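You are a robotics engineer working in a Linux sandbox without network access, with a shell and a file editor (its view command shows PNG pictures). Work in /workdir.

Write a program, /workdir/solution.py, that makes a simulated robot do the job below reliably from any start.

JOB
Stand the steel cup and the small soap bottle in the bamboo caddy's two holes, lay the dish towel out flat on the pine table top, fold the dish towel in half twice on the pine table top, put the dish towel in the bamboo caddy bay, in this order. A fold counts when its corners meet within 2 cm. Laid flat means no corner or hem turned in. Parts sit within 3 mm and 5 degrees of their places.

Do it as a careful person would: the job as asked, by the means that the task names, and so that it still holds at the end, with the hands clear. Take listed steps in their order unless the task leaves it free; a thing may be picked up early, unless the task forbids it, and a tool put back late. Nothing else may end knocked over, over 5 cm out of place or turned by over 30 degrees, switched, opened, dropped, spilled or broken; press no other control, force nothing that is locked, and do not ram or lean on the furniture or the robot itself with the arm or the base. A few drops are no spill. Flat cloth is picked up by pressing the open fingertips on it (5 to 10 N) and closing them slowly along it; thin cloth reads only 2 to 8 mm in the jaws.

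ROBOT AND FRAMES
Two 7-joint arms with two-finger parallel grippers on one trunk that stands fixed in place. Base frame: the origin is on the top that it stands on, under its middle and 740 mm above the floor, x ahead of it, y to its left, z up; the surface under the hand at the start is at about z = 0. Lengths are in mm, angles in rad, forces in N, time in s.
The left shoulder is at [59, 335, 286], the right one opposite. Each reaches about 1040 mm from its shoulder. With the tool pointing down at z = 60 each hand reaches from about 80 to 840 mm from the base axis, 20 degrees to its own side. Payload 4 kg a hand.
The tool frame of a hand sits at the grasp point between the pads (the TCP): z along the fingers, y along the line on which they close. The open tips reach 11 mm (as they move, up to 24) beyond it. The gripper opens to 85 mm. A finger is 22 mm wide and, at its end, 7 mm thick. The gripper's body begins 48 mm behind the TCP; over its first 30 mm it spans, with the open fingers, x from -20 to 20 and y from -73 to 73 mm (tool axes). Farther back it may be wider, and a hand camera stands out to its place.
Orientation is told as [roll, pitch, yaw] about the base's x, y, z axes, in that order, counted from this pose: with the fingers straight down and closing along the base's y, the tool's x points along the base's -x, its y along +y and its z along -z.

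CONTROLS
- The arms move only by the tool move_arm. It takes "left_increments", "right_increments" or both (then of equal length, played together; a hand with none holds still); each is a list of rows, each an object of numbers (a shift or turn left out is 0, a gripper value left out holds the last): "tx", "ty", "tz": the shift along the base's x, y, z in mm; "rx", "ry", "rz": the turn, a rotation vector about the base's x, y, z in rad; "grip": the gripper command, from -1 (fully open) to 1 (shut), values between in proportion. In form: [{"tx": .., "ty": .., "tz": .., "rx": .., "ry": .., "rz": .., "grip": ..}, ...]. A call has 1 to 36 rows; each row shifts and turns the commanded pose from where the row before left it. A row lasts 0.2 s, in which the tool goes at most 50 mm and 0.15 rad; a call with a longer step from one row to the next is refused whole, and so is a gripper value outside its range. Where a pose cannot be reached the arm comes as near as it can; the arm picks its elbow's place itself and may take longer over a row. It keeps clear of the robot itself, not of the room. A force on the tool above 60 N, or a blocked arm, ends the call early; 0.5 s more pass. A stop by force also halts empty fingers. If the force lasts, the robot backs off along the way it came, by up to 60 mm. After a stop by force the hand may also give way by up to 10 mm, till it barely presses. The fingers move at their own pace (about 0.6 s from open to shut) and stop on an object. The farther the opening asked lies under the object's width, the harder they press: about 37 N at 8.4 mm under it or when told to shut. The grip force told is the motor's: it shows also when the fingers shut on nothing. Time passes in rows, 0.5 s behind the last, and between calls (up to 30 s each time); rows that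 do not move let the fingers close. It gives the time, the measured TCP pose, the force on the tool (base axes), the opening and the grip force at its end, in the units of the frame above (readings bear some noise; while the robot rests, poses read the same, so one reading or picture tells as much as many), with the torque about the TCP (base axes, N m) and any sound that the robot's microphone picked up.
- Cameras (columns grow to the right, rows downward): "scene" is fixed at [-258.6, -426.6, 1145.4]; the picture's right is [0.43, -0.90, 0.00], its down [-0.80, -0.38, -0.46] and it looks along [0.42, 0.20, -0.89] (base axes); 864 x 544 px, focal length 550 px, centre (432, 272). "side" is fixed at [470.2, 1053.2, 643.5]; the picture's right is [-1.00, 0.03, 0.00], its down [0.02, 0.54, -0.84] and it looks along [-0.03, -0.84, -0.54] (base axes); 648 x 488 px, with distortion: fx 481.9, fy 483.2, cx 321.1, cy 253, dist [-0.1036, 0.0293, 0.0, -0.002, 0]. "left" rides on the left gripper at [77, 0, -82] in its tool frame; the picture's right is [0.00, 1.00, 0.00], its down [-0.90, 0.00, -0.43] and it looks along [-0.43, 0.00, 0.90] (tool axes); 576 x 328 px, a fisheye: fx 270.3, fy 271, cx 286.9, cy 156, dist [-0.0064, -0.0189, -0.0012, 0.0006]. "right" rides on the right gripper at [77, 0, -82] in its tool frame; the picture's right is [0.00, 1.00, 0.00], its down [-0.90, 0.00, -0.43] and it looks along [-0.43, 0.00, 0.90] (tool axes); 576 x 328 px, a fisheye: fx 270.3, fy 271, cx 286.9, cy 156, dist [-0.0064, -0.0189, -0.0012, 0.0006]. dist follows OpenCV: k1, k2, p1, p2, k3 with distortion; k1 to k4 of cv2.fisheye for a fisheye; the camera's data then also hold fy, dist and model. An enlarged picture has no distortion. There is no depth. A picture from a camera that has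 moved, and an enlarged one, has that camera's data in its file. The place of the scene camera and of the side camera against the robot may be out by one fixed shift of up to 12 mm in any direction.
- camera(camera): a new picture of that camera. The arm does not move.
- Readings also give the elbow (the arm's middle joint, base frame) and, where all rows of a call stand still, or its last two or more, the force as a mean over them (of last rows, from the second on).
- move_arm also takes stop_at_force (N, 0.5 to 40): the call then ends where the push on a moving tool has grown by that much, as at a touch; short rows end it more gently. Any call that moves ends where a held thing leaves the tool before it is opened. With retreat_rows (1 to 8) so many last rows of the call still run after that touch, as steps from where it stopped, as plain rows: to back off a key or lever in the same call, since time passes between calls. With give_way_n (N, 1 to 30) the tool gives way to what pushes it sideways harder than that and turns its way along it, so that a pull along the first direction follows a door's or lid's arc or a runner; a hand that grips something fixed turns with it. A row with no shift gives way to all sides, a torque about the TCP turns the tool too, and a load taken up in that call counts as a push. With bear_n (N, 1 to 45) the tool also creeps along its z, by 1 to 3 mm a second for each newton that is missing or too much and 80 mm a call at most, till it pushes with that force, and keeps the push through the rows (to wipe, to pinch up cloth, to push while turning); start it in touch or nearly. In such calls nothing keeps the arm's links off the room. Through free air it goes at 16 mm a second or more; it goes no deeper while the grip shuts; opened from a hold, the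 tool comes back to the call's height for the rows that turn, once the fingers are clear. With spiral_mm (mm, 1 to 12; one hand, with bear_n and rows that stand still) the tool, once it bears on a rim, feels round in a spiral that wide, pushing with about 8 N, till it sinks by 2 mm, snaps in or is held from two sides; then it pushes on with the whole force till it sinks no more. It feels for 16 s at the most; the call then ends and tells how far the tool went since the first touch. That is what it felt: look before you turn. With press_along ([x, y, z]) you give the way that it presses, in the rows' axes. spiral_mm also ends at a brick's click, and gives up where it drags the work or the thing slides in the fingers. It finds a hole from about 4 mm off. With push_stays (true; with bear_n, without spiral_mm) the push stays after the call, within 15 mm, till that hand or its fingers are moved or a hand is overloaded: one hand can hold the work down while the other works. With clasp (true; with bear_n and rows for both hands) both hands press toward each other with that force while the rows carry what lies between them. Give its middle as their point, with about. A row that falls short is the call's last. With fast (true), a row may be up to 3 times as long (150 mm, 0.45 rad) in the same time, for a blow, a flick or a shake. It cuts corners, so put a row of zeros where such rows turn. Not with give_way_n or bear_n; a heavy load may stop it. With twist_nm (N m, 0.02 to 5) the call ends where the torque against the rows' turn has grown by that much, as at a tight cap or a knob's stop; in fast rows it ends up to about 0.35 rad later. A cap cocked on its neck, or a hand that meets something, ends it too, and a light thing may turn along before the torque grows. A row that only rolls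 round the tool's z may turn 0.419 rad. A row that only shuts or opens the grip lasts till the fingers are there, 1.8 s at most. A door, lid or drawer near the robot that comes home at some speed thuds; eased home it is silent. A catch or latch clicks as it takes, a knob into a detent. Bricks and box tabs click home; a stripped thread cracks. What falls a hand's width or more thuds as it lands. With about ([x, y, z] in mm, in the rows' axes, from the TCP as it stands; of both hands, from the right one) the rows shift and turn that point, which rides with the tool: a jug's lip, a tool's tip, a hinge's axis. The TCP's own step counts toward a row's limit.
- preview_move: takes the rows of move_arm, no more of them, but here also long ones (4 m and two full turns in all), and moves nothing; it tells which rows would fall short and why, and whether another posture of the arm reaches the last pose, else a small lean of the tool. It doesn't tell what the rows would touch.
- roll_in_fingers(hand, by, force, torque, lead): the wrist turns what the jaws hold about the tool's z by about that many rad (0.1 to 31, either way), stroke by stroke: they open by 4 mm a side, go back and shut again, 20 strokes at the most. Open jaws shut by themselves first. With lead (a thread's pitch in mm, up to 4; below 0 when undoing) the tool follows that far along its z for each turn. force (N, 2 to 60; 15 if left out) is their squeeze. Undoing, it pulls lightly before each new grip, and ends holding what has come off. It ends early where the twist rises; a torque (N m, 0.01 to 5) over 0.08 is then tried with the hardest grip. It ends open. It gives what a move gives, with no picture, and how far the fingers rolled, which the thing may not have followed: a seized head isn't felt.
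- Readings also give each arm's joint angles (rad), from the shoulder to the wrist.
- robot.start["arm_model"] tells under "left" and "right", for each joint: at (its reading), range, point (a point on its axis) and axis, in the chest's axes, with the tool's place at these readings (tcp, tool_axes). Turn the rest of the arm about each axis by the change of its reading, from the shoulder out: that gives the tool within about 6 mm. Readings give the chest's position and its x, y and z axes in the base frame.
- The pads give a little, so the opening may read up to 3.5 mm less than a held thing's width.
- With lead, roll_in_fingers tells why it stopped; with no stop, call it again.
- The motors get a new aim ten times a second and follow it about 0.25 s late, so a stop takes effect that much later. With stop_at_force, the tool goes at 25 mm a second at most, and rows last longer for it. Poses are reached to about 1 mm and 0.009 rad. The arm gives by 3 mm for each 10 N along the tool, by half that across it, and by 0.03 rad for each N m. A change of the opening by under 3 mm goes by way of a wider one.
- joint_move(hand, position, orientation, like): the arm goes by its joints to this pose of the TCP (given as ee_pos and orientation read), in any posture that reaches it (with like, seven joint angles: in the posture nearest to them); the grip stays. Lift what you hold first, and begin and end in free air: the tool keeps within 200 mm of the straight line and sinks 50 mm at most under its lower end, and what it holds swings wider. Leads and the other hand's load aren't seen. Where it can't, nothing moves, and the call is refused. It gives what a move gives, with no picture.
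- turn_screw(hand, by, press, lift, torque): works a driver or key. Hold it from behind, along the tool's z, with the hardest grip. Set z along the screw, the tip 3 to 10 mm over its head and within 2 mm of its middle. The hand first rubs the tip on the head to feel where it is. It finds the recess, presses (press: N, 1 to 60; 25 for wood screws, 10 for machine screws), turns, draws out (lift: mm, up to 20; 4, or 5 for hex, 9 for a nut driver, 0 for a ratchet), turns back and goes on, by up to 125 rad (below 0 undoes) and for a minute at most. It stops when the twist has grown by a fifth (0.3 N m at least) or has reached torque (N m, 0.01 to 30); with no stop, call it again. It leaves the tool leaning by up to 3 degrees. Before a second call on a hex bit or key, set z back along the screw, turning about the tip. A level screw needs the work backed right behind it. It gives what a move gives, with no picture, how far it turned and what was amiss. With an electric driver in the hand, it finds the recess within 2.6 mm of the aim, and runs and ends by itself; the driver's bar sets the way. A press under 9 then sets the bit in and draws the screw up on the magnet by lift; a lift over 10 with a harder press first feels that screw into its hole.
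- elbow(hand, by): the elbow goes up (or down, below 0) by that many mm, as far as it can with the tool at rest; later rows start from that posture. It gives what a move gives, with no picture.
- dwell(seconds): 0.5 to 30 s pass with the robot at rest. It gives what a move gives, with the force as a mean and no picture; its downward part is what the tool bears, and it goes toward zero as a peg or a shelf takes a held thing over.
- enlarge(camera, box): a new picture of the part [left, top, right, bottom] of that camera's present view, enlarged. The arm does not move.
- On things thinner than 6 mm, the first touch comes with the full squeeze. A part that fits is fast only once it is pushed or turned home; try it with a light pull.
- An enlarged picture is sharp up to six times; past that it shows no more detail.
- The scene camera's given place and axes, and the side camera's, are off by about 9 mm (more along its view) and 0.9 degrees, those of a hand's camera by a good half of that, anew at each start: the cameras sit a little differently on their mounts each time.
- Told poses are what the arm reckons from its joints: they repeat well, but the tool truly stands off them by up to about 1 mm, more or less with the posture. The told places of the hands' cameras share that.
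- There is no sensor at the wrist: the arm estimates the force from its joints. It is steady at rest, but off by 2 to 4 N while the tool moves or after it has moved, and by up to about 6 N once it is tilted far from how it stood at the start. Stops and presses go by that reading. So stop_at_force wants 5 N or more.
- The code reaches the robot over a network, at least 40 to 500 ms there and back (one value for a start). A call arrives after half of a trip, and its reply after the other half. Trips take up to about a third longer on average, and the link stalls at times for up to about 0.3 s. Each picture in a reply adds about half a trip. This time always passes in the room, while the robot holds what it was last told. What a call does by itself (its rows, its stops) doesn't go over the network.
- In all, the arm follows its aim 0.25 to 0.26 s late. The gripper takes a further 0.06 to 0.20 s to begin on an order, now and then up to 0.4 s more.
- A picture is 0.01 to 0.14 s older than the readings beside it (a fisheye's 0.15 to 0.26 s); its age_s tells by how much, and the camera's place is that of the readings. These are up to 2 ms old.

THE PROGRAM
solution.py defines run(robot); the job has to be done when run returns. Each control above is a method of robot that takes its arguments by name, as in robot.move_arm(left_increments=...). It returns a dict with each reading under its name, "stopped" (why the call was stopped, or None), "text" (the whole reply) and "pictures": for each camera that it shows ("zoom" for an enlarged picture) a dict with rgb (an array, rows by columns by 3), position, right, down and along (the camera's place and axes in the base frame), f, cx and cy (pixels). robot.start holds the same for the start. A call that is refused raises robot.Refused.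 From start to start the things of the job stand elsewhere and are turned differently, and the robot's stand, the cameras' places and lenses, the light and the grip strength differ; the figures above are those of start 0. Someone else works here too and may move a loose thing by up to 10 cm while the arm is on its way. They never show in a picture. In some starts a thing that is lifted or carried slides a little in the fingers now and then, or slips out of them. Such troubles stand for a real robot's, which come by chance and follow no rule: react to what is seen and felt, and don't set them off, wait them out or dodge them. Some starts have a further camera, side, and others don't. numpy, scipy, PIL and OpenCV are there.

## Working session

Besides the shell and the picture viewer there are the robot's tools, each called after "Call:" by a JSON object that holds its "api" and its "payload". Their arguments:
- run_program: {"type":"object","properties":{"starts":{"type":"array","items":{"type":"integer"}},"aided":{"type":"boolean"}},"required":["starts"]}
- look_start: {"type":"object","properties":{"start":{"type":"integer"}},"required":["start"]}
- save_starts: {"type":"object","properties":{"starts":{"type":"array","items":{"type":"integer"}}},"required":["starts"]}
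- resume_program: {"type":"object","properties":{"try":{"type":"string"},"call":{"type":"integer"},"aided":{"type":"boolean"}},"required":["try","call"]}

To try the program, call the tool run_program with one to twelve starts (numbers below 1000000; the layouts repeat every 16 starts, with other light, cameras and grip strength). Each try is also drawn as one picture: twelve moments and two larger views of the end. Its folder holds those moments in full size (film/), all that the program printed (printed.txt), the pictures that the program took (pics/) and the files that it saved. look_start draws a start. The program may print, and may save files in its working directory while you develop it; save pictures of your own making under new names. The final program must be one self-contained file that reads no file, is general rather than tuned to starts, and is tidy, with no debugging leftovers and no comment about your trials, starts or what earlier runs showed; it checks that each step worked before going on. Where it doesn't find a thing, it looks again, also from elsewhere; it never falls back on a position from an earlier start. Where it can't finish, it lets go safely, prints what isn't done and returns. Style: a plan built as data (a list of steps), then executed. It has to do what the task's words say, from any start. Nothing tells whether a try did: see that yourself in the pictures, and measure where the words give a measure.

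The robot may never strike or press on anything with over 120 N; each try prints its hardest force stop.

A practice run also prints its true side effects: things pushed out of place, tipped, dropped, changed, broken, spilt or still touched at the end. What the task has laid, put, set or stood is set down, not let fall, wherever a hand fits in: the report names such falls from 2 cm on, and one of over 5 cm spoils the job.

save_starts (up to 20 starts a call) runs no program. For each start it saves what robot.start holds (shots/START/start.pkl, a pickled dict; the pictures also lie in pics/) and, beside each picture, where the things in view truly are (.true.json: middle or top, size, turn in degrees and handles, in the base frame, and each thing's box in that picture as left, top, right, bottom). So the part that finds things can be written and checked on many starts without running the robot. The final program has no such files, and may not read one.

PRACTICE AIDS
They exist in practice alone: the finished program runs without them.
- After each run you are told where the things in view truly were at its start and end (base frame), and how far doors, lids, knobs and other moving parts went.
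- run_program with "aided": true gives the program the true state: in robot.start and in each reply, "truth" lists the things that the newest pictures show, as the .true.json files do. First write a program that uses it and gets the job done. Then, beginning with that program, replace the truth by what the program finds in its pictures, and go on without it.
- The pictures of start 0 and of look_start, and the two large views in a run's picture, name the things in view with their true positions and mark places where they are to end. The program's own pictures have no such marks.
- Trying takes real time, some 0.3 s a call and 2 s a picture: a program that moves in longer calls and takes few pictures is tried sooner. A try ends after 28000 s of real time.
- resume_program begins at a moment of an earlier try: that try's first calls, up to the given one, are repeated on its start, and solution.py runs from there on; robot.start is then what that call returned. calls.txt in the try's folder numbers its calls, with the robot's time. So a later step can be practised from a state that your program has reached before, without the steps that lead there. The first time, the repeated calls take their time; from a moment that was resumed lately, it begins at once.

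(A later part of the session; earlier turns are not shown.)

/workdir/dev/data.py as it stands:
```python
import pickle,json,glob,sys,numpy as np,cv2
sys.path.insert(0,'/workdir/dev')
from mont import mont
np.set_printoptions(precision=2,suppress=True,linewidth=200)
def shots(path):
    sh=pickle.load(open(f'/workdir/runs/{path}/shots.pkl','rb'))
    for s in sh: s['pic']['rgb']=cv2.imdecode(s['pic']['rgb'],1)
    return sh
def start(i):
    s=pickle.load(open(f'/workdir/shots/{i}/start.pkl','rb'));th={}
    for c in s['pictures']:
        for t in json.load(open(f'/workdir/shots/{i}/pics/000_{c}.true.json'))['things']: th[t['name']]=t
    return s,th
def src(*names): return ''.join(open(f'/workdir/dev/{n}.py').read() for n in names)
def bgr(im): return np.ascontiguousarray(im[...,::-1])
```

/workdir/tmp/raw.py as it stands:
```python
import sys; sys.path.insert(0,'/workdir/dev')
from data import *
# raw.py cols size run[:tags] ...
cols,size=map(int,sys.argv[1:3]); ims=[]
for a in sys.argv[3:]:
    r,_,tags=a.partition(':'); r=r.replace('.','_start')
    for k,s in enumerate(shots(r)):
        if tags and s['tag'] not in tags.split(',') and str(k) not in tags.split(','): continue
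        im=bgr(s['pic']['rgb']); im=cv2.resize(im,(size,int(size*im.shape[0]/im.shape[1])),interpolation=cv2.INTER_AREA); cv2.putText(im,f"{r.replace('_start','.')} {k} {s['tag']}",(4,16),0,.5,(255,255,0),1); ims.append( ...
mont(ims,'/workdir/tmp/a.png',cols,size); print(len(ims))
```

Call:
{"api": "run_program", "payload": {"starts": [224,225,226,227,228,229,230,232,233,234,236,238], "aided": true}}

```text
start 224: the program ran to its end; ended at 462 s after 203 calls; force stops 0; side effects: none; picture: runs/043_start224/film.png
truly, at the start (base frame, mm): steel brush cup middle [531.0, -520.0, 43.0], turned -88.0 degrees; small soap bottle middle [174.0, -535.0, 59.0], turned -99.0 degrees; dish towel middle [457.0, 392.0, 24.0], its own corners [[326.0, 427.0, 3.0], [436.0, 393.0, 2.0], [599.0, 332.0, 15.0], [430.0, 287.0, 1.0]], 24% lying open; pine table top top [348.0, -25.0, 0.0], turned -90.0 degrees; bamboo caddy bay top [444.0, -345.0, 6.0], turned -90.0 degrees; bamboo caddy middle [408.0, -345.0, 20.0], turned -90.0 degrees
truly, at the end (base frame, mm): steel brush cup middle [531.0, -520.0, 43.0], turned -88.0 degrees; small soap bottle middle [174.0, -535.0, 59.0], turned -99.0 degrees; dish towel middle [441.0, -332.0, 11.0], its own corners [[546.0, -257.0, 7.0], [531.0, -270.0, 20.0], [535.0, -265.0, 27.0], [504.0, -262.0, 16.0]], 27% lying open; pine table top top [348.0, -25.0, 0.0], turned -90.0 degrees; bamboo caddy bay top [444.0, -345.0, 6.0], turned -90.0 degrees; bamboo caddy middle [408.0, -345.0, 20.0], turned -90.0 degrees

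start 225: the program ran to its end; ended at 291 s after 125 calls; force stops 0; side effects: none; picture: runs/043_start225/film.png
truly, at the start (base frame, mm): steel brush cup middle [255.0, -636.0, 43.0], turned -173.0 degrees; small soap bottle middle [391.0, -652.0, 59.0], turned 114.0 degrees; dish towel middle [516.0, 309.0, 19.0], its own corners [[417.0, 399.0, 6.0], [515.0, 321.0, 1.0], [626.0, 209.0, 2.0], [508.0, 268.0, 6.0]], 24% lying open; pine table top top [348.0, -125.0, 0.0], turned -90.0 degrees; bamboo caddy bay top [444.0, -445.0, 6.0], turned -90.0 degrees; bamboo caddy middle [408.0, -445.0, 20.0], turned -90.0 degrees
truly, at the end (base frame, mm): steel brush cup middle [255.0, -636.0, 43.0], turned -173.0 degrees; small soap bottle middle [391.0, -652.0, 59.0], turned 114.0 degrees; dish towel middle [449.0, -435.0, 13.0], its own corners [[560.0, -376.0, 7.0], [551.0, -375.0, 9.0], [555.0, -368.0, 9.0], [483.0, -361.0, 23.0]], 26% lying open; pine table top top [348.0, -125.0, 0.0], turned -90.0 degrees; bamboo caddy bay top [445.0, -445.0, 6.0], turned -90.0 degrees; bamboo caddy middle [408.0, -445.0, 20.0], turned -90.0 degrees

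start 226: the program ran to its end; ended at 369 s after 161 calls; force stops 0; side effects: none; picture: runs/043_start226/film.png
truly, at the start (base frame, mm): steel brush cup middle [405.0, -625.0, 43.0], turned -160.0 degrees; small soap bottle middle [73.0, -646.0, 59.0], turned 32.0 degrees; dish towel middle [489.0, 345.0, 28.0], its own corners [[371.0, 369.0, 2.0], [468.0, 346.0, 1.0], [609.0, 317.0, 2.0], [500.0, 234.0, 1.0]], 20% lying open; pine table top top [348.0, -125.0, 0.0], turned -90.0 degrees; bamboo caddy bay top [444.0, -445.0, 6.0], turned -90.0 degrees; bamboo caddy middle [408.0, -445.0, 20.0], turned -90.0 degrees
truly, at the end (base frame, mm): steel brush cup middle [405.0, -625.0, 43.0], turned -160.0 degrees; small soap bottle middle [73.0, -646.0, 59.0], turned 32.0 degrees; dish towel middle [438.0, -426.0, 14.0], its own corners [[502.0, -353.0, 7.0], [533.0, -365.0, 17.0], [555.0, -385.0, 7.0], [544.0, -379.0, 11.0]], 26% lying open; pine table top top [348.0, -125.0, 0.0], turned -90.0 degrees; bamboo caddy bay top [445.0, -445.0, 6.0], turned -90.0 degrees; bamboo caddy middle [408.0, -445.0, 20.0], turned -90.0 degrees

start 227: the program ran to its end; ended at 411 s after 154 calls; force stops 0; side effects: none; picture: runs/043_start227/film.png
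truly, at the start (base frame, mm): steel brush cup middle [450.0, -506.0, 43.0], turned 35.0 degrees; small soap bottle middle [264.0, -549.0, 59.0], turned -79.0 degrees; dish towel middle [429.0, 356.0, 21.0], its own corners [[301.0, 362.0, 6.0], [411.0, 359.0, 1.0], [559.0, 358.0, 4.0], [456.0, 241.0, 1.0]], 23% lying open; pine table top top [348.0, -25.0, 0.0], turned -90.0 degrees; bamboo caddy bay top [444.0, -345.0, 6.0], turned -90.0 degrees; bamboo caddy middle [408.0, -345.0, 20.0], turned -90.0 degrees
truly, at the end (base frame, mm): steel brush cup middle [450.0, -506.0, 43.0], turned 35.0 degrees; small soap bottle middle [264.0, -549.0, 59.0], turned -79.0 degrees; dish towel middle [453.0, -321.0, 12.0], its own corners [[554.0, -250.0, 7.0], [552.0, -250.0, 13.0], [557.0, -250.0, 16.0], [517.0, -250.0, 32.0]], 26% lying open; pine table top top [348.0, -25.0, 0.0], turned -90.0 degrees; bamboo caddy bay top [445.0, -345.0, 6.0], turned -90.0 degrees; bamboo caddy middle [408.0, -345.0, 20.0], turned -90.0 degrees

start 228: the program ran to its end; ended at 360 s after 166 calls; force stops 0; side effects: none; picture: runs/043_start228/film.png
truly, at the start (base frame, mm): steel brush cup middle [207.0, -421.0, 43.0], turned 118.0 degrees; small soap bottle middle [376.0, -436.0, 59.0], turned 106.0 degrees; dish towel middle [361.0, 504.0, 26.0], its own corners [[234.0, 499.0, 4.0], [341.0, 495.0, 1.0], [491.0, 505.0, 13.0], [338.0, 408.0, 1.0]], 24% lying open; pine table top top [298.0, 75.0, 0.0], turned -90.0 degrees; bamboo caddy bay top [394.0, -245.0, 6.0], turned -90.0 degrees; bamboo caddy middle [358.0, -245.0, 20.0], turned -90.0 degrees
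truly, at the end (base frame, mm): steel brush cup middle [207.0, -421.0, 43.0], turned 118.0 degrees; small soap bottle middle [376.0, -436.0, 59.0], turned 106.0 degrees; dish towel middle [519.0, 227.0, 6.0], its own corners [[439.0, 328.0, 1.0], [495.0, 326.0, 2.0], [475.0, 272.0, 28.0], [427.0, 324.0, 7.0]], 29% lying open; pine table top top [298.0, 75.0, 0.0], turned -90.0 degrees; bamboo caddy bay top [394.0, -245.0, 6.0], turned -90.0 degrees; bamboo caddy middle [358.0, -245.0, 20.0], turned -90.0 degrees

start 229: the program ran to its end; ended at 452 s after 176 calls; force stops 0; side effects: none; picture: runs/043_start229/film.png
truly, at the start (base frame, mm): steel brush cup middle [511.0, -624.0, 43.0], turned -83.0 degrees; small soap bottle middle [326.0, -639.0, 59.0], turned 171.0 degrees; dish towel middle [491.0, 305.0, 20.0], its own corners [[368.0, 355.0, 2.0], [486.0, 304.0, 1.0], [605.0, 238.0, 3.0], [468.0, 216.0, 1.0]], 22% lying open; pine table top top [348.0, -125.0, 0.0], turned -90.0 degrees; bamboo caddy bay top [444.0, -445.0, 6.0], turned -90.0 degrees; bamboo caddy middle [408.0, -445.0, 20.0], turned -90.0 degrees
truly, at the end (base frame, mm): steel brush cup middle [511.0, -624.0, 43.0], turned -83.0 degrees; small soap bottle middle [326.0, -639.0, 59.0], turned 171.0 degrees; dish towel middle [431.0, -416.0, 12.0], its own corners [[523.0, -350.0, 30.0], [525.0, -350.0, 26.0], [506.0, -376.0, 47.0], [525.0, -352.0, 29.0]], 25% lying open; pine table top top [348.0, -125.0, 0.0], turned -90.0 degrees; bamboo caddy bay top [444.0, -445.0, 6.0], turned -90.0 degrees; bamboo caddy middle [408.0, -445.0, 20.0], turned -90.0 degrees

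start 230: the program ran to its end; ended at 389 s after 191 calls; force stops 0; side effects: none; picture: runs/043_start230/film.png
truly, at the start (base frame, mm): steel brush cup middle [312.0, -553.0, 43.0], turned 96.0 degrees; small soap bottle middle [421.0, -520.0, 59.0], turned 16.0 degrees; dish towel middle [428.0, 367.0, 25.0], its own corners [[299.0, 347.0, 6.0], [418.0, 357.0, 1.0], [559.0, 350.0, 2.0], [409.0, 278.0, 1.0]], 23% lying open; pine table top top [348.0, -25.0, 0.0], turned -90.0 degrees; bamboo caddy bay top [444.0, -345.0, 6.0], turned -90.0 degrees; bamboo caddy middle [408.0, -345.0, 20.0], turned -90.0 degrees
truly, at the end (base frame, mm): steel brush cup middle [312.0, -553.0, 43.0], turned 96.0 degrees; small soap bottle middle [421.0, -520.0, 59.0], turned 16.0 degrees; dish towel middle [445.0, -340.0, 13.0], its own corners [[548.0, -265.0, 7.0], [538.0, -273.0, 12.0], [553.0, -279.0, 12.0], [518.0, -275.0, 24.0]], 25% lying open; pine table top top [348.0, -25.0, 0.0], turned -90.0 degrees; bamboo caddy bay top [444.0, -345.0, 6.0], turned -90.0 degrees; bamboo caddy middle [408.0, -345.0, 20.0], turned -90.0 degrees

start 232: the program ran to its end; ended at 421 s after 173 calls; force stops 0; side effects: none; picture: runs/043_start232/film.png
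truly, at the start (base frame, mm): steel brush cup middle [456.0, -514.0, 43.0], turned 96.0 degrees; small soap bottle middle [241.0, -541.0, 59.0], turned -60.0 degrees; dish towel middle [453.0, 336.0, 19.0], its own corners [[319.0, 374.0, 3.0], [437.0, 335.0, 2.0], [588.0, 300.0, 2.0], [407.0, 240.0, 2.0]], 26% lying open; pine table top top [348.0, -25.0, 0.0], turned -90.0 degrees; bamboo caddy bay top [444.0, -345.0, 6.0], turned -90.0 degrees; bamboo caddy middle [408.0, -345.0, 20.0], turned -90.0 degrees
truly, at the end (base frame, mm): steel brush cup middle [456.0, -514.0, 43.0], turned 96.0 degrees; small soap bottle middle [241.0, -541.0, 59.0], turned -60.0 degrees; dish towel middle [438.0, -333.0, 10.0], its own corners [[540.0, -255.0, 7.0], [534.0, -262.0, 19.0], [533.0, -260.0, 19.0], [504.0, -259.0, 16.0]], 26% lying open; pine table top top [348.0, -25.0, 0.0], turned -90.0 degrees; bamboo caddy bay top [444.0, -345.0, 6.0], turned -90.0 degrees; bamboo caddy middle [408.0, -345.0, 20.0], turned -90.0 degrees

start 233: the program ran to its end; ended at 451 s after 186 calls; force stops 0; side effects: none; picture: runs/043_start233/film.png
truly, at the start (base frame, mm): steel brush cup middle [116.0, -709.0, 43.0], turned 132.0 degrees; small soap bottle middle [87.0, -630.0, 59.0], turned -88.0 degrees; dish towel middle [354.0, 263.0, 22.0], its own corners [[267.0, 357.0, 4.0], [348.0, 280.0, 1.0], [461.0, 167.0, 1.0], [325.0, 212.0, 1.0]], 22% lying open; pine table top top [298.0, -175.0, 0.0], turned -90.0 degrees; bamboo caddy bay top [394.0, -495.0, 6.0], turned -90.0 degrees; bamboo caddy middle [358.0, -495.0, 20.0], turned -90.0 degrees
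truly, at the end (base frame, mm): steel brush cup middle [116.0, -709.0, 43.0], turned 132.0 degrees; small soap bottle middle [87.0, -630.0, 59.0], turned -88.0 degrees; dish towel middle [401.0, -480.0, 10.0], its own corners [[501.0, -407.0, 7.0], [493.0, -408.0, 9.0], [503.0, -413.0, 9.0], [487.0, -409.0, 12.0]], 25% lying open; pine table top top [298.0, -175.0, 0.0], turned -90.0 degrees; bamboo caddy bay top [395.0, -495.0, 6.0], turned -90.0 degrees; bamboo caddy middle [358.0, -495.0, 20.0], turned -90.0 degrees

start 234: the program ran to its end; ended at 280 s after 133 calls; force stops 0; side effects: none; picture: runs/043_start234/film.png
truly, at the start (base frame, mm): steel brush cup middle [411.0, -551.0, 43.0], turned -179.0 degrees; small soap bottle middle [249.0, -564.0, 59.0], turned -72.0 degrees; dish towel middle [500.0, 409.0, 20.0], its own corners [[367.0, 424.0, 4.0], [493.0, 410.0, 2.0], [641.0, 384.0, 4.0], [450.0, 324.0, 2.0]], 26% lying open; pine table top top [348.0, -25.0, 0.0], turned -90.0 degrees; bamboo caddy bay top [444.0, -345.0, 6.0], turned -90.0 degrees; bamboo caddy middle [408.0, -345.0, 20.0], turned -90.0 degrees
truly, at the end (base frame, mm): steel brush cup middle [411.0, -551.0, 43.0], turned -179.0 degrees; small soap bottle middle [249.0, -564.0, 59.0], turned -72.0 degrees; dish towel middle [445.0, -333.0, 10.0], its own corners [[550.0, -264.0, 7.0], [546.0, -267.0, 9.0], [547.0, -265.0, 10.0], [536.0, -263.0, 13.0]], 26% lying open; pine table top top [348.0, -25.0, 0.0], turned -90.0 degrees; bamboo caddy bay top [445.0, -345.0, 6.0], turned -90.0 degrees; bamboo caddy middle [408.0, -345.0, 20.0], turned -90.0 degrees

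start 236: the program ran to its end; ended at 395 s after 184 calls; force stops 0; side effects: none; picture: runs/043_start236/film.png
truly, at the start (base frame, mm): steel brush cup middle [400.0, -443.0, 43.0], turned -71.0 degrees; small soap bottle middle [196.0, -406.0, 59.0], turned 54.0 degrees; dish towel middle [541.0, 448.0, 26.0], its own corners [[407.0, 469.0, 5.0], [528.0, 453.0, 1.0], [681.0, 418.0, 2.0], [549.0, 363.0, 1.0]], 21% lying open; pine table top top [348.0, 75.0, 0.0], turned -90.0 degrees; bamboo caddy bay top [444.0, -245.0, 6.0], turned -90.0 degrees; bamboo caddy middle [408.0, -245.0, 20.0], turned -90.0 degrees
truly, at the end (base frame, mm): steel brush cup middle [400.0, -443.0, 43.0], turned -71.0 degrees; small soap bottle middle [196.0, -406.0, 59.0], turned 54.0 degrees; dish towel middle [449.0, -155.0, 18.0], its own corners [[415.0, 26.0, 1.0], [421.0, 20.0, 11.0], [568.0, -192.0, 7.0], [556.0, -192.0, 9.0]], 38% lying open; pine table top top [348.0, 75.0, 0.0], turned -90.0 degrees; bamboo caddy bay top [445.0, -245.0, 6.0], turned -90.0 degrees; bamboo caddy middle [408.0, -245.0, 20.0], turned -90.0 degrees

start 238: the program ran to its end; ended at 355 s after 146 calls; force stops 0; side effects: none; picture: runs/043_start238/film.png
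truly, at the start (base frame, mm): steel brush cup middle [190.0, -455.0, 43.0], turned -100.0 degrees; small soap bottle middle [418.0, -464.0, 59.0], turned -103.0 degrees; dish towel middle [415.0, 440.0, 26.0], its own corners [[283.0, 442.0, 3.0], [406.0, 467.0, 1.0], [548.0, 437.0, 4.0], [418.0, 376.0, 4.0]], 20% lying open; pine table top top [348.0, 25.0, 0.0], turned -90.0 degrees; bamboo caddy bay top [444.0, -295.0, 6.0], turned -90.0 degrees; bamboo caddy middle [408.0, -295.0, 20.0], turned -90.0 degrees
truly, at the end (base frame, mm): steel brush cup middle [190.0, -455.0, 43.0], turned -100.0 degrees; small soap bottle middle [418.0, -464.0, 59.0], turned -103.0 degrees; dish towel middle [433.0, -286.0, 14.0], its own corners [[537.0, -217.0, 7.0], [532.0, -215.0, 12.0], [539.0, -218.0, 13.0], [486.0, -206.0, 14.0]], 25% lying open; pine table top top [348.0, 25.0, 0.0], turned -90.0 degrees; bamboo caddy bay top [445.0, -295.0, 6.0], turned -90.0 degrees; bamboo caddy middle [408.0, -295.0, 20.0], turned -90.0 degrees
```

```bash
cd /workdir; python tmp/fs.py 043
```

```text
--- 224
{iron: 1, inset2: 76, bite3: B48, tilt3: 0.4}
#3:0.24 pull TROUBLE the towel is not in the fingers #5:0.25 pull #7:0.71 L0 #11:0.94 f2.9 z[1,1,5,2] L2 #15:0.99 f0.9 z[1,18,2,2] #18:0.97 f1.2 z[2,14,3,2]
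  grip1  #21 L c1 mv( 21,  1,z14) top(237, 20,z 1) | R mv( 16, -7,z 3) top(252,  2,z 2) P 238 252 
  fold1  #22 L c1 mv(128,  1,z16) top(-14, 20,z 1) | R mv(125,  2,z 2) top(  3, -1,z 1) P 29 3 box[419. 154.]
  grip2  #24 L c1 mv( -1, -3,z16) top(-15, 19,z 1) | R mv( 14, 22,z27) top(  5, -3,z20) P 28 9 
  land2  #26 L1 mv(  0,   1,z16) L2(-15, 18,z 1) L3( -4,-59,z27) L4(-11,-50,z39) top 39 ALL 82 
  fold2  #28 L1 mv( -1,   1,z15) L2(-14, 17,z 1) L3( -7,  1,z25) L4(-10,  3,z25) top 25 ALL 30 box[208. 154.]
  turned #29 L1 mv( 58,-101,z13) L2( 18, 12,z 1) L3(  4,  5,z22) L4(  6,  7,z22) top 22 ALL 26 box[210. 153.]
  grip3  #33 L1 mv( -8,  14,z12) L2( 19, 13,z 1) L3(-11,  5,z17) L4(  6,  7,z21) top 39 ALL 35 
   X stance (0.4, 0)
  rim    #34 L1 mv(  6,-317,z12) L2( 19, 10,z 1) L3(-22,  9,z11) L4(  6,  8,z19) top 87 ALL 42 
  in     #35 L1 mv(  3, -89,z20) L2( 15, 14,z 7) L3(-28,  8,z15) L4(  4,  5,z26) top 41 ALL 44 
  stow   #36 L1 mv(  0,   1,z20) L2( 15, 13,z 7) L3(-27,  8,z16) L4(  4,  5,z27) top 29 ALL 43 box[211. 156.]
--- 225
{iron: 0, inset2: 76, bite3: B48, tilt3: 0.4}
#3:0.24 pull #5:0.66 L2 #9:0.99 f0.6 z[1,7,4,12]
  grip1  #12 L c1 mv( 21,  0,z 8) top(253,  6,z 1) | R mv( 22, -2,z 4) top(244, 14,z12) P 253 245 
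  fold1  #13 L c1 mv(111,  1,z10) top(  6,  7,z 1) | R mv(111, -1,z 6) top( 19, 24,z 1) P 13 31 box[427. 154.]
  grip2  #15 L c1 mv( -1, -6,z10) top(  6,  7,z 1) | R mv(-10, 64,z35) top( 38,-25,z 1) P 13 57 
  land2  #17 L1 mv(  1,   0,z 9) L2(  6,  7,z 1) L3(  9,-62,z 8) L4( -7, -1,z31) top 62 ALL 69 
  fold2  #19 L1 mv( -2,   0,z 2) L2(  8,  7,z 1) L3(  3,-26,z20) L4( -8,  8,z 2) top 30 ALL 40 box[216. 160.]
  turned #20 L1 mv( 84,-171,z 2) L2(  7, -7,z 1) L3(-26, -3,z21) L4(  8,  9,z 2) top 29 ALL 41 box[214. 158.]
  grip3  #24 L1 mv(-11,  11,z 2) L2(  8, -7,z 1) L3(-37, -4,z21) L4(  5, 10,z 1) top 45 ALL 49 
   X stance (0.4, 0)
  rim    #25 L1 mv( 19,-319,z 3) L2(  8, -5,z 1) L3(-67, 11,z17) L4(  5,  7,z 2) top 96 ALL 78 
  in     #26 L1 mv(  3, -97,z 9) L2(  9, -2,z 7) L3(-71, 12,z24) L4(  4,  7,z 9) top 49 ALL 83 
  stow   #27 L1 mv(  0,   1,z 9) L2(  9, -1,z 7) L3(-68, 14,z23) L4(  4,  7,z 9) top 39 ALL 80 box[208. 167.]
--- 226
{iron: 0, inset2: 62, bite3: B36, tilt3: 0.4}
#3:0.2 pull #5:0.65 L0 #10:0.89 f4.1 z[1,1,4,1] L2 #14:1.0 f0.9 z[3,17,4,1]
  grip1  #17 L c1 mv( 22,  1,z17) top(245,  8,z 2) | R mv( 21, -1,z 4) top(256,  6,z 1) P 246 256 
  fold1  #18 L c1 mv(111,  1,z19) top( -5,  8,z 1) | R mv(109,  1,z 6) top(  2,  6,z 1) P 20 8 box[425. 153.]
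  grip2  #20 L c1 mv( -2, -9,z19) top( -4,  8,z 1) | R mv( 20,  9,z 2) top( -4,  7,z 1) P 20 8 
  land2  #22 L1 mv( -6,   1,z14) L2(  1,  8,z 1) L3(  2,-47,z11) L4( -5,-53,z 9) top 49 ALL 62 
  fold2  #24 L1 mv( -5,   4,z 4) L2(  6,  4,z 1) L3( 14,  1,z11) L4(  1,  9,z 6) top 29 ALL 16 box[213. 156.]
  turned #25 L1 mv( 89,-167,z 3) L2(  4, -5,z 1) L3(  1,-12,z11) L4( 10, -1,z 4) top 28 ALL 16 box[218. 153.]
  grip3  #29 L1 mv(  4,  -7,z 4) L2(  4, -7,z 1) L3(  1, -9,z 8) L4( 10, -2,z 7) top 45 ALL 11 
   X stance (0.4, 0)
  rim    #30 L1 mv(-10,-288,z 4) L2(  4, -4,z 1) L3(  3,-13,z 6) L4( 14,-15,z 3) top 95 ALL 21 
  in     #31 L1 mv( -5,-103,z16) L2(-29, 11,z 7) L3( 11,-14,z10) L4( 23,-21,z 7) top 50 ALL 61 
  stow   #32 L1 mv(  2,   1,z17) L2(-31, 12,z 7) L3( 11,-14,z11) L4( 22,-20,z 7) top 41 ALL 62 box[215. 180.]
--- 227
{iron: 0, inset2: 76, bite3: B36, tilt3: 0.0}
#3:0.23 pull #6:0.86 f5.5 z[1,1,1,4] L0 #9:0.98 f3.0 z[1,1,9,2] L2 #13:0.99 f0.5 z[6,12,1,10]
  grip1  #16 L c1 mv( 22,  0,z11) top(251,  2,z 3) | R mv( 21, -1,z 1) top(255,  0,z 9) P 251 255 
  fold1  #17 L c1 mv(110,  1,z13) top(  4,  2,z 1) | R mv(110, -1,z 4) top(  2,  2,z 1) P 13 4 box[425. 154.]
  grip2  #19 L c1 mv(  0, -8,z13) top(  4,  2,z 1) | R mv( 13, 22,z23) top(  2,  1,z16) P 13 7 
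  land2  #21 L1 mv(  0,   2,z14) L2(  4,  2,z 1) L3( -3,-64,z20) L4( -5,-59,z26) top 36 ALL 69 
  fold2  #23 L1 mv( -3,   0,z 2) L2(  7,  2,z 1) L3( -4,-12,z12) L4(  0,  6,z 4) top 28 ALL 21 box[213. 154.]
  turned #24 L1 mv( 85, -90,z 2) L2(  2, -7,z 1) L3(-12,  3,z12) L4(  6, -1,z 4) top 28 ALL 20 box[216. 153.]
  grip3  #28 L1 mv(-11,  12,z 3) L2(  3, -6,z 1) L3(-17,  4,z10) L4(  5,  2,z 4) top 47 ALL 24 
   X stance (0.0, 0)
  rim    #29 L1 mv( 17,-295,z 2) L2(  1, -5,z 1) L3(-25,  3,z12) L4(  4,  1,z 4) top 90 ALL 30 
  in     #30 L1 mv(  5,-101,z14) L2(  2,  0,z 7) L3(-36, -1,z33) L4(  5,  0,z17) top 65 ALL 46 
  stow   #31 L1 mv(  0,   0,z13) L2(  2,  0,z 7) L3(-35,  0,z32) L4(  5,  0,z16) top 41 ALL 45 box[219. 156.]
--- 228
{iron: 1, inset2: 62, bite3: B36, tilt3: 0.0}
#3:0.24 pull #5:0.68 L2 #9:0.77 L2 #14:1.0 f0.7 z[3,1,6,7] #19:0.93 f3.5 z[6,1,5,1]
  grip1  #22 L c0 mv( 15,  6,z 2) top(249,-14,z 1) | R mv(  0, -3,z 1) top(243,-28,z 6) P 249 245 
  fold1  #23 L c0 mv(122, -4,z 6) top( 56, -2,z 4) | R mv(139,-13,z 1) top( 48, -7,z 1) P 56 49 box[420. 175.]
  grip2  #25 L c0 mv( -3, -9,z 5) top( 55,  0,z 4) | R mv( 23,  7,z11) top( 25, 23,z 2) P 55 35 
  land2  #27 L1 mv(  0,   6,z 4) L2( 55, -2,z 4) L3( 39,-71,z15) L4( 19,-94,z31) top 58 ALL 102 
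  fold2  #29 L1 mv(  3,   8,z 1) L2( 56, -2,z 2) L3( 36,-56,z28) L4(-12, -4,z 7) top 32 ALL 74 box[218. 180.]
--- 229
{iron: 1, inset2: 76, bite3: B36, tilt3: 0.4}
#3:0.22 pull #5:0.55 L2 #10:0.73 L2 #14:0.98 f0.6 z[2,1,17,18] #17:0.98 f0.6 z[7,1,16,17]
  grip1  #20 L c0 mv( 22,  5,z 6) top(253, -1,z 1) | R mv( 16, -1,z17) top(234, -2,z15) P 253 234 
  fold1  #21 L c0 mv(129,  1,z 7) top(  4,  3,z 2) | R mv(131,  2,z20) top( -7, -3,z 1) P 7 20 box[425. 152.]
  grip2  #23 L c0 mv(  0, -7,z 7) top(  4,  3,z 2) | R mv( 23, 36,z45) top(-13,-22,z 6) P 7 47 
  land2  #25 L1 mv(  0,   2,z 7) L2(  4,  2,z 2) L3(  5,-69,z16) L4( 23,-40,z45) top 45 ALL 72 
  fold2  #27 L1 mv( -1,   0,z 5) L2(  5,  2,z 2) L3(  2,-22,z31) L4( 12, -2,z 6) top 31 ALL 38 box[210. 158.]
  turned #28 L1 mv( 84,-172,z 4) L2(  2, -4,z 2) L3(-21, -3,z32) L4( -2,-12,z 5) top 32 ALL 38 box[214. 157.]
  grip3  #32 L1 mv( -2,  10,z 2) L2(  2, -4,z 1) L3(-21,  2,z30) L4( -3,-10,z 4) top 30 ALL 37 
   X stance (0.4, 0)
  rim    #33 L1 mv(-22,-277,z 2) L2(  3, -4,z 1) L3(-20, -3,z30) L4( -1,-10,z 4) top 78 ALL 37 
  in     #34 L1 mv(  4,-114,z34) L2(  2,  0,z26) L3(-17,-27,z47) L4(  2, -2,z33) top 47 ALL 39 
  stow   #35 L1 mv(  0,   0,z30) L2(  2,  0,z26) L3(-17,-26,z47) L4(  2, -2,z29) top 47 ALL 38 box[231. 166.]
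--- 230
{iron: 1, inset2: 76, bite3: B48, tilt3: 0.4}
#3:0.23 pull TROUBLE the towel is not in the fingers #5:0.24 pull #7:0.81 f6.0 z[2,1,3,5] L0 #12:0.92 f3.3 z[1,1,3,1] L2 #16:1.0 f0.9 z[1,17,8,14] #19:0.98 f1.2 z[1,16,1,10]
  grip1  #22 L c1 mv( 21,  3,z16) top(245, 13,z 1) | R mv( 14, -3,z 1) top(254,  7,z13) P 246 254 
  fold1  #23 L c1 mv(127,  1,z18) top( -4, 11,z 1) | R mv(125,  3,z 2) top(  8,  2,z 1) P 21 8 box[424. 154.]
  grip2  #25 L c1 mv(  0, -8,z18) top( -4, 11,z 1) | R mv( 15, 21,z 3) top(  2,  1,z 2) P 21 2 
  land2  #27 L1 mv( -2,   1,z18) L2( -4, 11,z 1) L3(  1,-54,z10) L4( -2,-55,z10) top 49 ALL 67 
  fold2  #29 L1 mv( -8,   2,z 8) L2(  4,  9,z 1) L3(  5,-11,z17) L4(  4, 15,z 8) top 32 ALL 28 box[215. 152.]
  turned #30 L1 mv( 79, -86,z 6) L2(  9, -4,z 1) L3(-10, -6,z17) L4( 15, -4,z 6) top 30 ALL 27 box[214. 150.]
  grip3  #34 L1 mv(  2,   3,z 6) L2(  9, -4,z 1) L3(-14, -6,z18) L4( 14, -3,z 6) top 41 ALL 31 
   X stance (0.4, 0)
  rim    #35 L1 mv( -4,-307,z 5) L2(  9,  0,z 1) L3(-17, -1,z 8) L4( 14, -5,z 5) top 87 ALL 31 
  in     #36 L1 mv(  4,-101,z13) L2( 10,  9,z 7) L3(-20, -3,z24) L4( 15, -6,z13) top 45 ALL 37 
  stow   #37 L1 mv(  1,   1,z12) L2( 10,  8,z 7) L3(-20, -2,z24) L4( 15, -6,z12) top 44 ALL 37 box[219. 160.]
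--- 232
{iron: 1, inset2: 76, bite3: B48, tilt3: 0.4}
#3:0.26 pull #5:0.63 L0 #8:0.92 f2.0 z[1,1,6,1] L2 #12:0.99 f0.8 z[5,18,1,6] #15:0.96 f0.9 z[5,17,5,5]
  grip1  #18 L c1 mv( 19,  2,z22) top(242, 17,z 4) | R mv( 17, -4,z 5) top(252,  6,z 5) P 243 252 
  fold1  #19 L c1 mv(132,  2,z23) top(-11, 13,z 1) | R mv(128,  0,z 7) top(  0,  4,z 1) P 28 7 box[420. 150.]
  grip2  #21 L c1 mv(  1, -3,z23) top(-11, 12,z 1) | R mv( 14, 15,z 9) top(  6, -1,z 1) P 27 10 
  land2  #23 L1 mv( -2,  -2,z23) L2( -9, 14,z 1) L3(  3,-70,z18) L4( -7,-54,z27) top 37 ALL 87 
  fold2  #25 L1 mv( -8,   6,z12) L2( -2,  8,z 1) L3( -1,-11,z10) L4( -1, -1,z13) top 21 ALL 21 box[208. 153.]
  turned #26 L1 mv( 81, -93,z10) L2(  6,  0,z 1) L3(-10, -2,z 9) L4(  0, -2,z11) top 18 ALL 18 box[208. 152.]
  grip3  #30 L1 mv( -6,  14,z10) L2(  7,  1,z 1) L3(-21, -5,z11) L4(  0, -2,z11) top 36 ALL 30 
   X stance (0.4, 0)
  rim    #31 L1 mv( -1,-312,z 9) L2(  6,  1,z 1) L3(-30, -1,z 7) L4( -1, -1,z11) top 85 ALL 37 
  in     #32 L1 mv(  1, -96,z19) L2(  6,  6,z 7) L3(-33,  2,z17) L4( -2,  1,z19) top 38 ALL 40 
  stow   #33 L1 mv(  0,   0,z19) L2(  6,  7,z 7) L3(-30,  3,z16) L4( -1,  2,z19) top 28 ALL 37 box[213. 156.]
--- 233
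{iron: 1, inset2: 76, bite3: B36, tilt3: 0.0}
#3:0.22 pull #5:0.45 L0 #10:0.86 f5.8 z[1,1,2,1] L2 #14:0.95 f1.6 z[13,9,1,1] #17:0.93 f1.8 z[12,1,1,1]
  grip1  #20 L c1 mv( 14,  3,z 9) top(245,-11,z12) | R mv( 10, -7,z 6) top(244,-20,z 1) P 245 245 
  fold1  #21 L c1 mv(142,-10,z 4) top(  2, 13,z 1) | R mv(187,-13,z 9) top( -1,  6,z 3) P 13 9 box[420. 151.]
  grip2  #23 L c1 mv( -1, -7,z 4) top(  2, 14,z 1) | R mv(  8, 21,z21) top(  4,  0,z20) P 14 4 
  land2  #25 L1 mv(  1,   2,z 4) L2(  1, 12,z 1) L3(  6,-60,z29) L4(  1,-52,z29) top 45 ALL 77 
  fold2  #27 L1 mv( -1,   1,z 3) L2(  2, 11,z 1) L3(  2, -6,z 5) L4(  9, 11,z 6) top 25 ALL 18 box[209. 150.]
  turned #28 L1 mv( 37,-216,z 3) L2( 11, -2,z 1) L3( -5, -2,z 6) L4( 12, -8,z 4) top 25 ALL 18 box[212. 149.]
  grip3  #32 L1 mv(  0,   1,z 3) L2( 12, -2,z 1) L3( -5, -3,z 6) L4( 12, -9,z 3) top 35 ALL 18 
   X stance (0.0, 0)
  rim    #33 L1 mv( -4,-292,z 3) L2( 11, -2,z 1) L3( -5, -1,z 6) L4( 11, -7,z 5) top 88 ALL 17 
  in     #34 L1 mv(  3, -97,z 9) L2(  9,  0,z 7) L3( -6, -1,z12) L4( 10, -5,z 9) top 39 ALL 17 
  stow   #35 L1 mv(  1,   0,z 9) L2(  8,  1,z 7) L3( -6, -1,z12) L4( 10, -5,z 9) top 31 ALL 17 box[218. 152.]
--- 234
{iron: 0, inset2: 62, bite3: B48, tilt3: 0.0}
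#3:0.26 pull #5:0.72 L2 #9:0.99 f0.2 z[4,9,2,1]
  grip1  #12 L c1 mv( 19, -1,z 8) top(254, 10,z 2) | R mv( 23, -5,z 2) top(255,  7,z 1) P 254 255 
  fold1  #13 L c1 mv(114,  4,z10) top(  1,  5,z 1) | R mv(107,  2,z 3) top(  3,  5,z 1) P 10 6 box[423. 154.]
  grip2  #15 L c1 mv( -1, -4,z10) top(  1,  6,z 1) | R mv( 11, 22,z26) top(  3,  1,z14) P 11 12 
  land2  #17 L1 mv(  0,   0,z10) L2(  1,  6,z 1) L3(  4,-66,z24) L4( -1,-60,z32) top 35 ALL 76 
  fold2  #19 L1 mv( -1,   1,z 2) L2(  2,  5,z 1) L3( -3,-11,z 8) L4( -2,  0,z 3) top 21 ALL 18 box[209. 153.]
  turned #20 L1 mv( 90, -93,z 2) L2(  5, -2,z 1) L3(-10,  2,z 8) L4(  0,  1,z 3) top 19 ALL 17 box[209. 150.]
  grip3  #24 L1 mv(  2,   6,z 2) L2(  5, -2,z 1) L3(-11,  6,z 7) L4(  0,  2,z 3) top 39 ALL 19 
   X stance (0.0, 0)
  rim    #25 L1 mv( -4,-310,z 2) L2(  5, -2,z 1) L3(-10,  5,z 6) L4(  0,  2,z 3) top 85 ALL 17 
  in     #26 L1 mv(  2, -95,z 9) L2(  3,  2,z 7) L3(-10,  3,z13) L4(  1,  1,z10) top 42 ALL 14 
  stow   #27 L1 mv(  0,   0,z 9) L2(  4,  3,z 7) L3(-10,  4,z13) L4(  1,  2,z10) top 25 ALL 15 box[213. 154.]
--- 236
{iron: 1, inset2: 76, bite3: B36, tilt3: 0.0}
#3:0.21 pull #6:0.67 L0 #10:0.91 f3.8 z[1,1,6,1] L2 #15:1.0 f1.1 z[1,9,9,1] #18:0.96 f3.2 z[1,8,1,1]
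  grip1  #21 L c1 mv( 15, 11,z 9) top(254,  8,z 1) | R mv( 15, -3,z 1) top(254,  7,z 1) P 254 254 
  fold1  #22 L c1 mv(127,  1,z10) top(  1,  6,z 1) | R mv(128, -1,z 5) top(  3,  8,z 5) P 11 9 box[420. 154.]
  grip2  #24 L c1 mv( -1, -4,z10) top(  2,  5,z 1) | R mv( 11, 14,z13) top(  7,  1,z13) P 10 7 
  land2  #26 L1 mv(  1,   0,z10) L2(  1,  6,z 1) L3(  9,-80,z24) L4( -2,-67,z29) top 35 ALL 89 
  fold2  #28 L1 mv( -1,   0,z10) L2(  2,  6,z 1) L3( -5,-20,z 7) L4( -7, -8,z 6) top 22 ALL 28 box[210. 153.]
  turned #29 L1 mv( 92, -96,z 9) L2(  5, -1,z 1) L3(-20,  5,z 6) L4( -8,  7,z 5) top 21 ALL 26 box[211. 153.]
  grip3  #33 L1 mv(  5, -10,z13) L2(  5,  2,z 1) L3(-17,  7,z 7) L4( -6,  7,z 9) top 66 ALL 23 
   X stance (0.0, 0)
  rim    #34 L1 mv(-98, -83,z12) L2( -5,  6,z 1) L3( 95,-237,z 3) L4(113,-245,z 1) top 98 ALL 277 
  in     #35 L1 mv(-34,-117,z12) L2( -6,  6,z 1) L3(129,-212,z 9) L4(144,-211,z 7) top 66 ALL 264 
  stow   #37 L1 mv(  0,   0,z11) L2( -6,  6,z 1) L3(135,-212,z 9) L4(147,-212,z 7) top 67 ALL 266 box[296. 231.]
--- 238
{iron: 1, inset2: 62, bite3: B48, tilt3: 0.4}
#3:0.2 pull #6:0.58 L2 #11:0.99 f0.7 z[5,12,6,2] #14:0.98 f0.8 z[5,14,17,2]
  grip1  #17 L c1 mv( 18,  1,z14) top(250,  4,z 3) | R mv( 18, -5,z12) top(251, -5,z 2) P 250 251 
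  fold1  #18 L c1 mv(119,  0,z15) top(  2,  6,z 1) | R mv(125, -2,z12) top(  0,  0,z 1) P 15 11 box[418. 154.]
  grip2  #20 L c1 mv( -2, -6,z15) top(  1,  6,z 1) | R mv(  3, 38,z26) top(  4, -9,z15) P 15 15 
  land2  #22 L1 mv( -1,   0,z15) L2(  2,  7,z 1) L3(  4,-60,z22) L4(  2,-49,z34) top 40 ALL 70 
  fold2  #24 L1 mv( -2,   1,z 9) L2(  4,  6,z 1) L3(  2,-10,z15) L4(  4,  6,z13) top 32 ALL 21 box[212. 155.]
  turned #25 L1 mv( 86, -87,z10) L2(  6, -3,z 1) L3(-10, -4,z14) L4(  7, -7,z15) top 27 ALL 21 box[214. 152.]
  grip3  #29 L1 mv( -4,   8,z 9) L2(  6, -4,z 1) L3(-29,  1,z16) L4(  6, -3,z10) top 50 ALL 38 
   X stance (0.4, 0)
  rim    #30 L1 mv(-11,-307,z 2) L2(  6, -4,z 1) L3(-37,  3,z12) L4(  5, -2,z 3) top 102 ALL 45 
  in     #31 L1 mv(  6,-103,z13) L2(  5, -2,z 7) L3(-47,  9,z15) L4(  7, -2,z14) top 55 ALL 55 
  stow   #32 L1 mv(  0,   2,z12) L2(  5, -2,z 7) L3(-46,  9,z14) L4(  7, -3,z13) top 57 ALL 54 box[221. 156.]
```

```bash
cd /workdir; grep -l -i "stow\|bay" dev/e*.py dev/p8*.py dev/p7*.py; sed -n '/class Stower/,$p' dev/p8_v1.py | head -90; python tmp/raw.py 6 300 043.234:grip3,rim,in 043.233:grip3,rim,in 043.227:grip3,rim,in 043.232:grip3,rim,in 043.236:grip3,rim,in 043.238:grip3,rim,in
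```

```text
dev/e21.py
dev/e23.py
dev/e24.py
dev/e25.py
dev/e27.py
dev/e29.py
dev/e30.py
dev/e31.py
dev/e32.py
dev/e33.py
dev/e34.py
dev/e35.py
dev/e9.py
dev/p8_fold.py
dev/p8_v1.py
dev/p8_v2.py
dev/p8_v3.py
dev/p8_v4.py
dev/p7_old.py
dev/p7_v2.py
dev/p7_v3.py
class Stower:
    """Takes the folded towel by its last fold and draws it over the caddy's rim, so that its layers trail together."""

    def __init__(self, hands):
        self.hands, self.body, self.site = hands, hands.body, hands.site

    def scooping(self, fold, inward, heading):
        return [sloping(fold + depth * inward, z, heading, inward, SCOOP_SLOPE, SCOOP_GAP)
                for depth, z in ((-25, 70), (-15, 0), (V["scoop"], 0))]

    def drawing(self, inward, heading, aside):
        """Poses that take the held fold into the bay, and the open fingers out of it."""
        caddy = self.site.caddy
        back = across(toward(caddy.yaw))
        heading += wrap(bearing(back) - bearing(inward))
        poses = [sloping(caddy.place(BAY_MIDDLE + [aside, v]), z, heading, back, slope) for v, z, slope in INTO_BAY]
        out = poses[-1].shifted(-45 * poses[-1].R[:, 2], 20)
        return [*poses, out, out.shifted(30 * UP, FULL_GAP)]

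    def anchor(self, hand, place, inward):
        """Holds the towel down with the shut fingers."""
        def ways():
            for tilt, heading in product((0.3, 0.15, 0.45), (0.0, 0.6, -0.6, np.pi)):
                R = tipped(grip_frame(heading), -inward, tilt)
                yield [tips_at(place, 90, R), tips_at(place, 0, R)], ()

        plan = self.body.choose(hand, ways(), 10)
        if not plan:
            raise Trouble("the towel is out of reach")
        self.body.reach(hand, plan[0])
        self.hands.touch(hand, plan[0][1])

    def scoop(self, hand, fold, inward, heading):
        """Slides the lower finger under the fold and closes the upper one on it."""
        body = self.body
        _, down, under = self.scooping(fold, inward, heading)
        self.hands.touch(hand, down)
        lift = (body.pose(hand).p[2] + 0.8 - down.p[2]) * UP
        body.move({hand: [down.shifted(lift), under.shifted(lift)]}, stride=3, rest=1)
        watch("under", hand)  # dev
        body.move({hand: [sloping(fold + V["scoop"] * inward, 3, heading, inward, SCOOP_SLOPE, gap).shifted(lift, gap)
                          for gap in np.linspace(SCOOP_GAP, 0, 7)[1:]]}, rest=3)
        note("scooped", body.gap(hand))  # dev
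        self.hands.check_holds([hand])

    def stow(self):
        hands, body, hand = self.hands, self.body, "right"
        hands.park("left")
        self.site.inspect_caddy()
        cloth = hands.survey()
        middle, _, _, outward = cloth.box()
        fold, inward = cloth.edge_at(middle, outward), -outward
        body.target = "caddy"
        hands.park(hand)
        self.anchor("left", fold + ANCHOR_INSET * inward, inward)
        headings = sorted(wrap(bearing(inward) + np.array([-0.5, 0.5]) * np.pi), key=abs)
        plan = body.choose(hand, ((self.scooping(fold, inward, heading)[:1],
                                   self.scooping(fold, inward, heading)[1:] + self.drawing(inward, heading, aside), heading, aside)
                                  for heading, aside in product(headings, (0, 20, 36, -20))), 8)
        if not plan:
            raise Trouble("the towel's fold is out of reach")
        body.reach(hand, *plan[:2])
        self.scoop(hand, fold, inward, plan[2])
        hands.rise(["left"])
        path = self.drawing(inward, *plan[2:])
        body.move({hand: [body.pose(hand).shifted(at(15 * outward, 20)), *path[:2]]}, stride=12)
        watch("rim", hand)  # dev
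        body.move({hand: path[2:-2]}, stride=9, rest=1)
        watch("in", hand)  # dev
        body.play({hand: [{"grip": grip_for(gap)} for gap in (10, 16, 20)]})
        body.move({hand: path[-2:]}, stride=10)
        body.target, hands.spot = None, self.site.caddy.place(BAY_MIDDLE)
18
```

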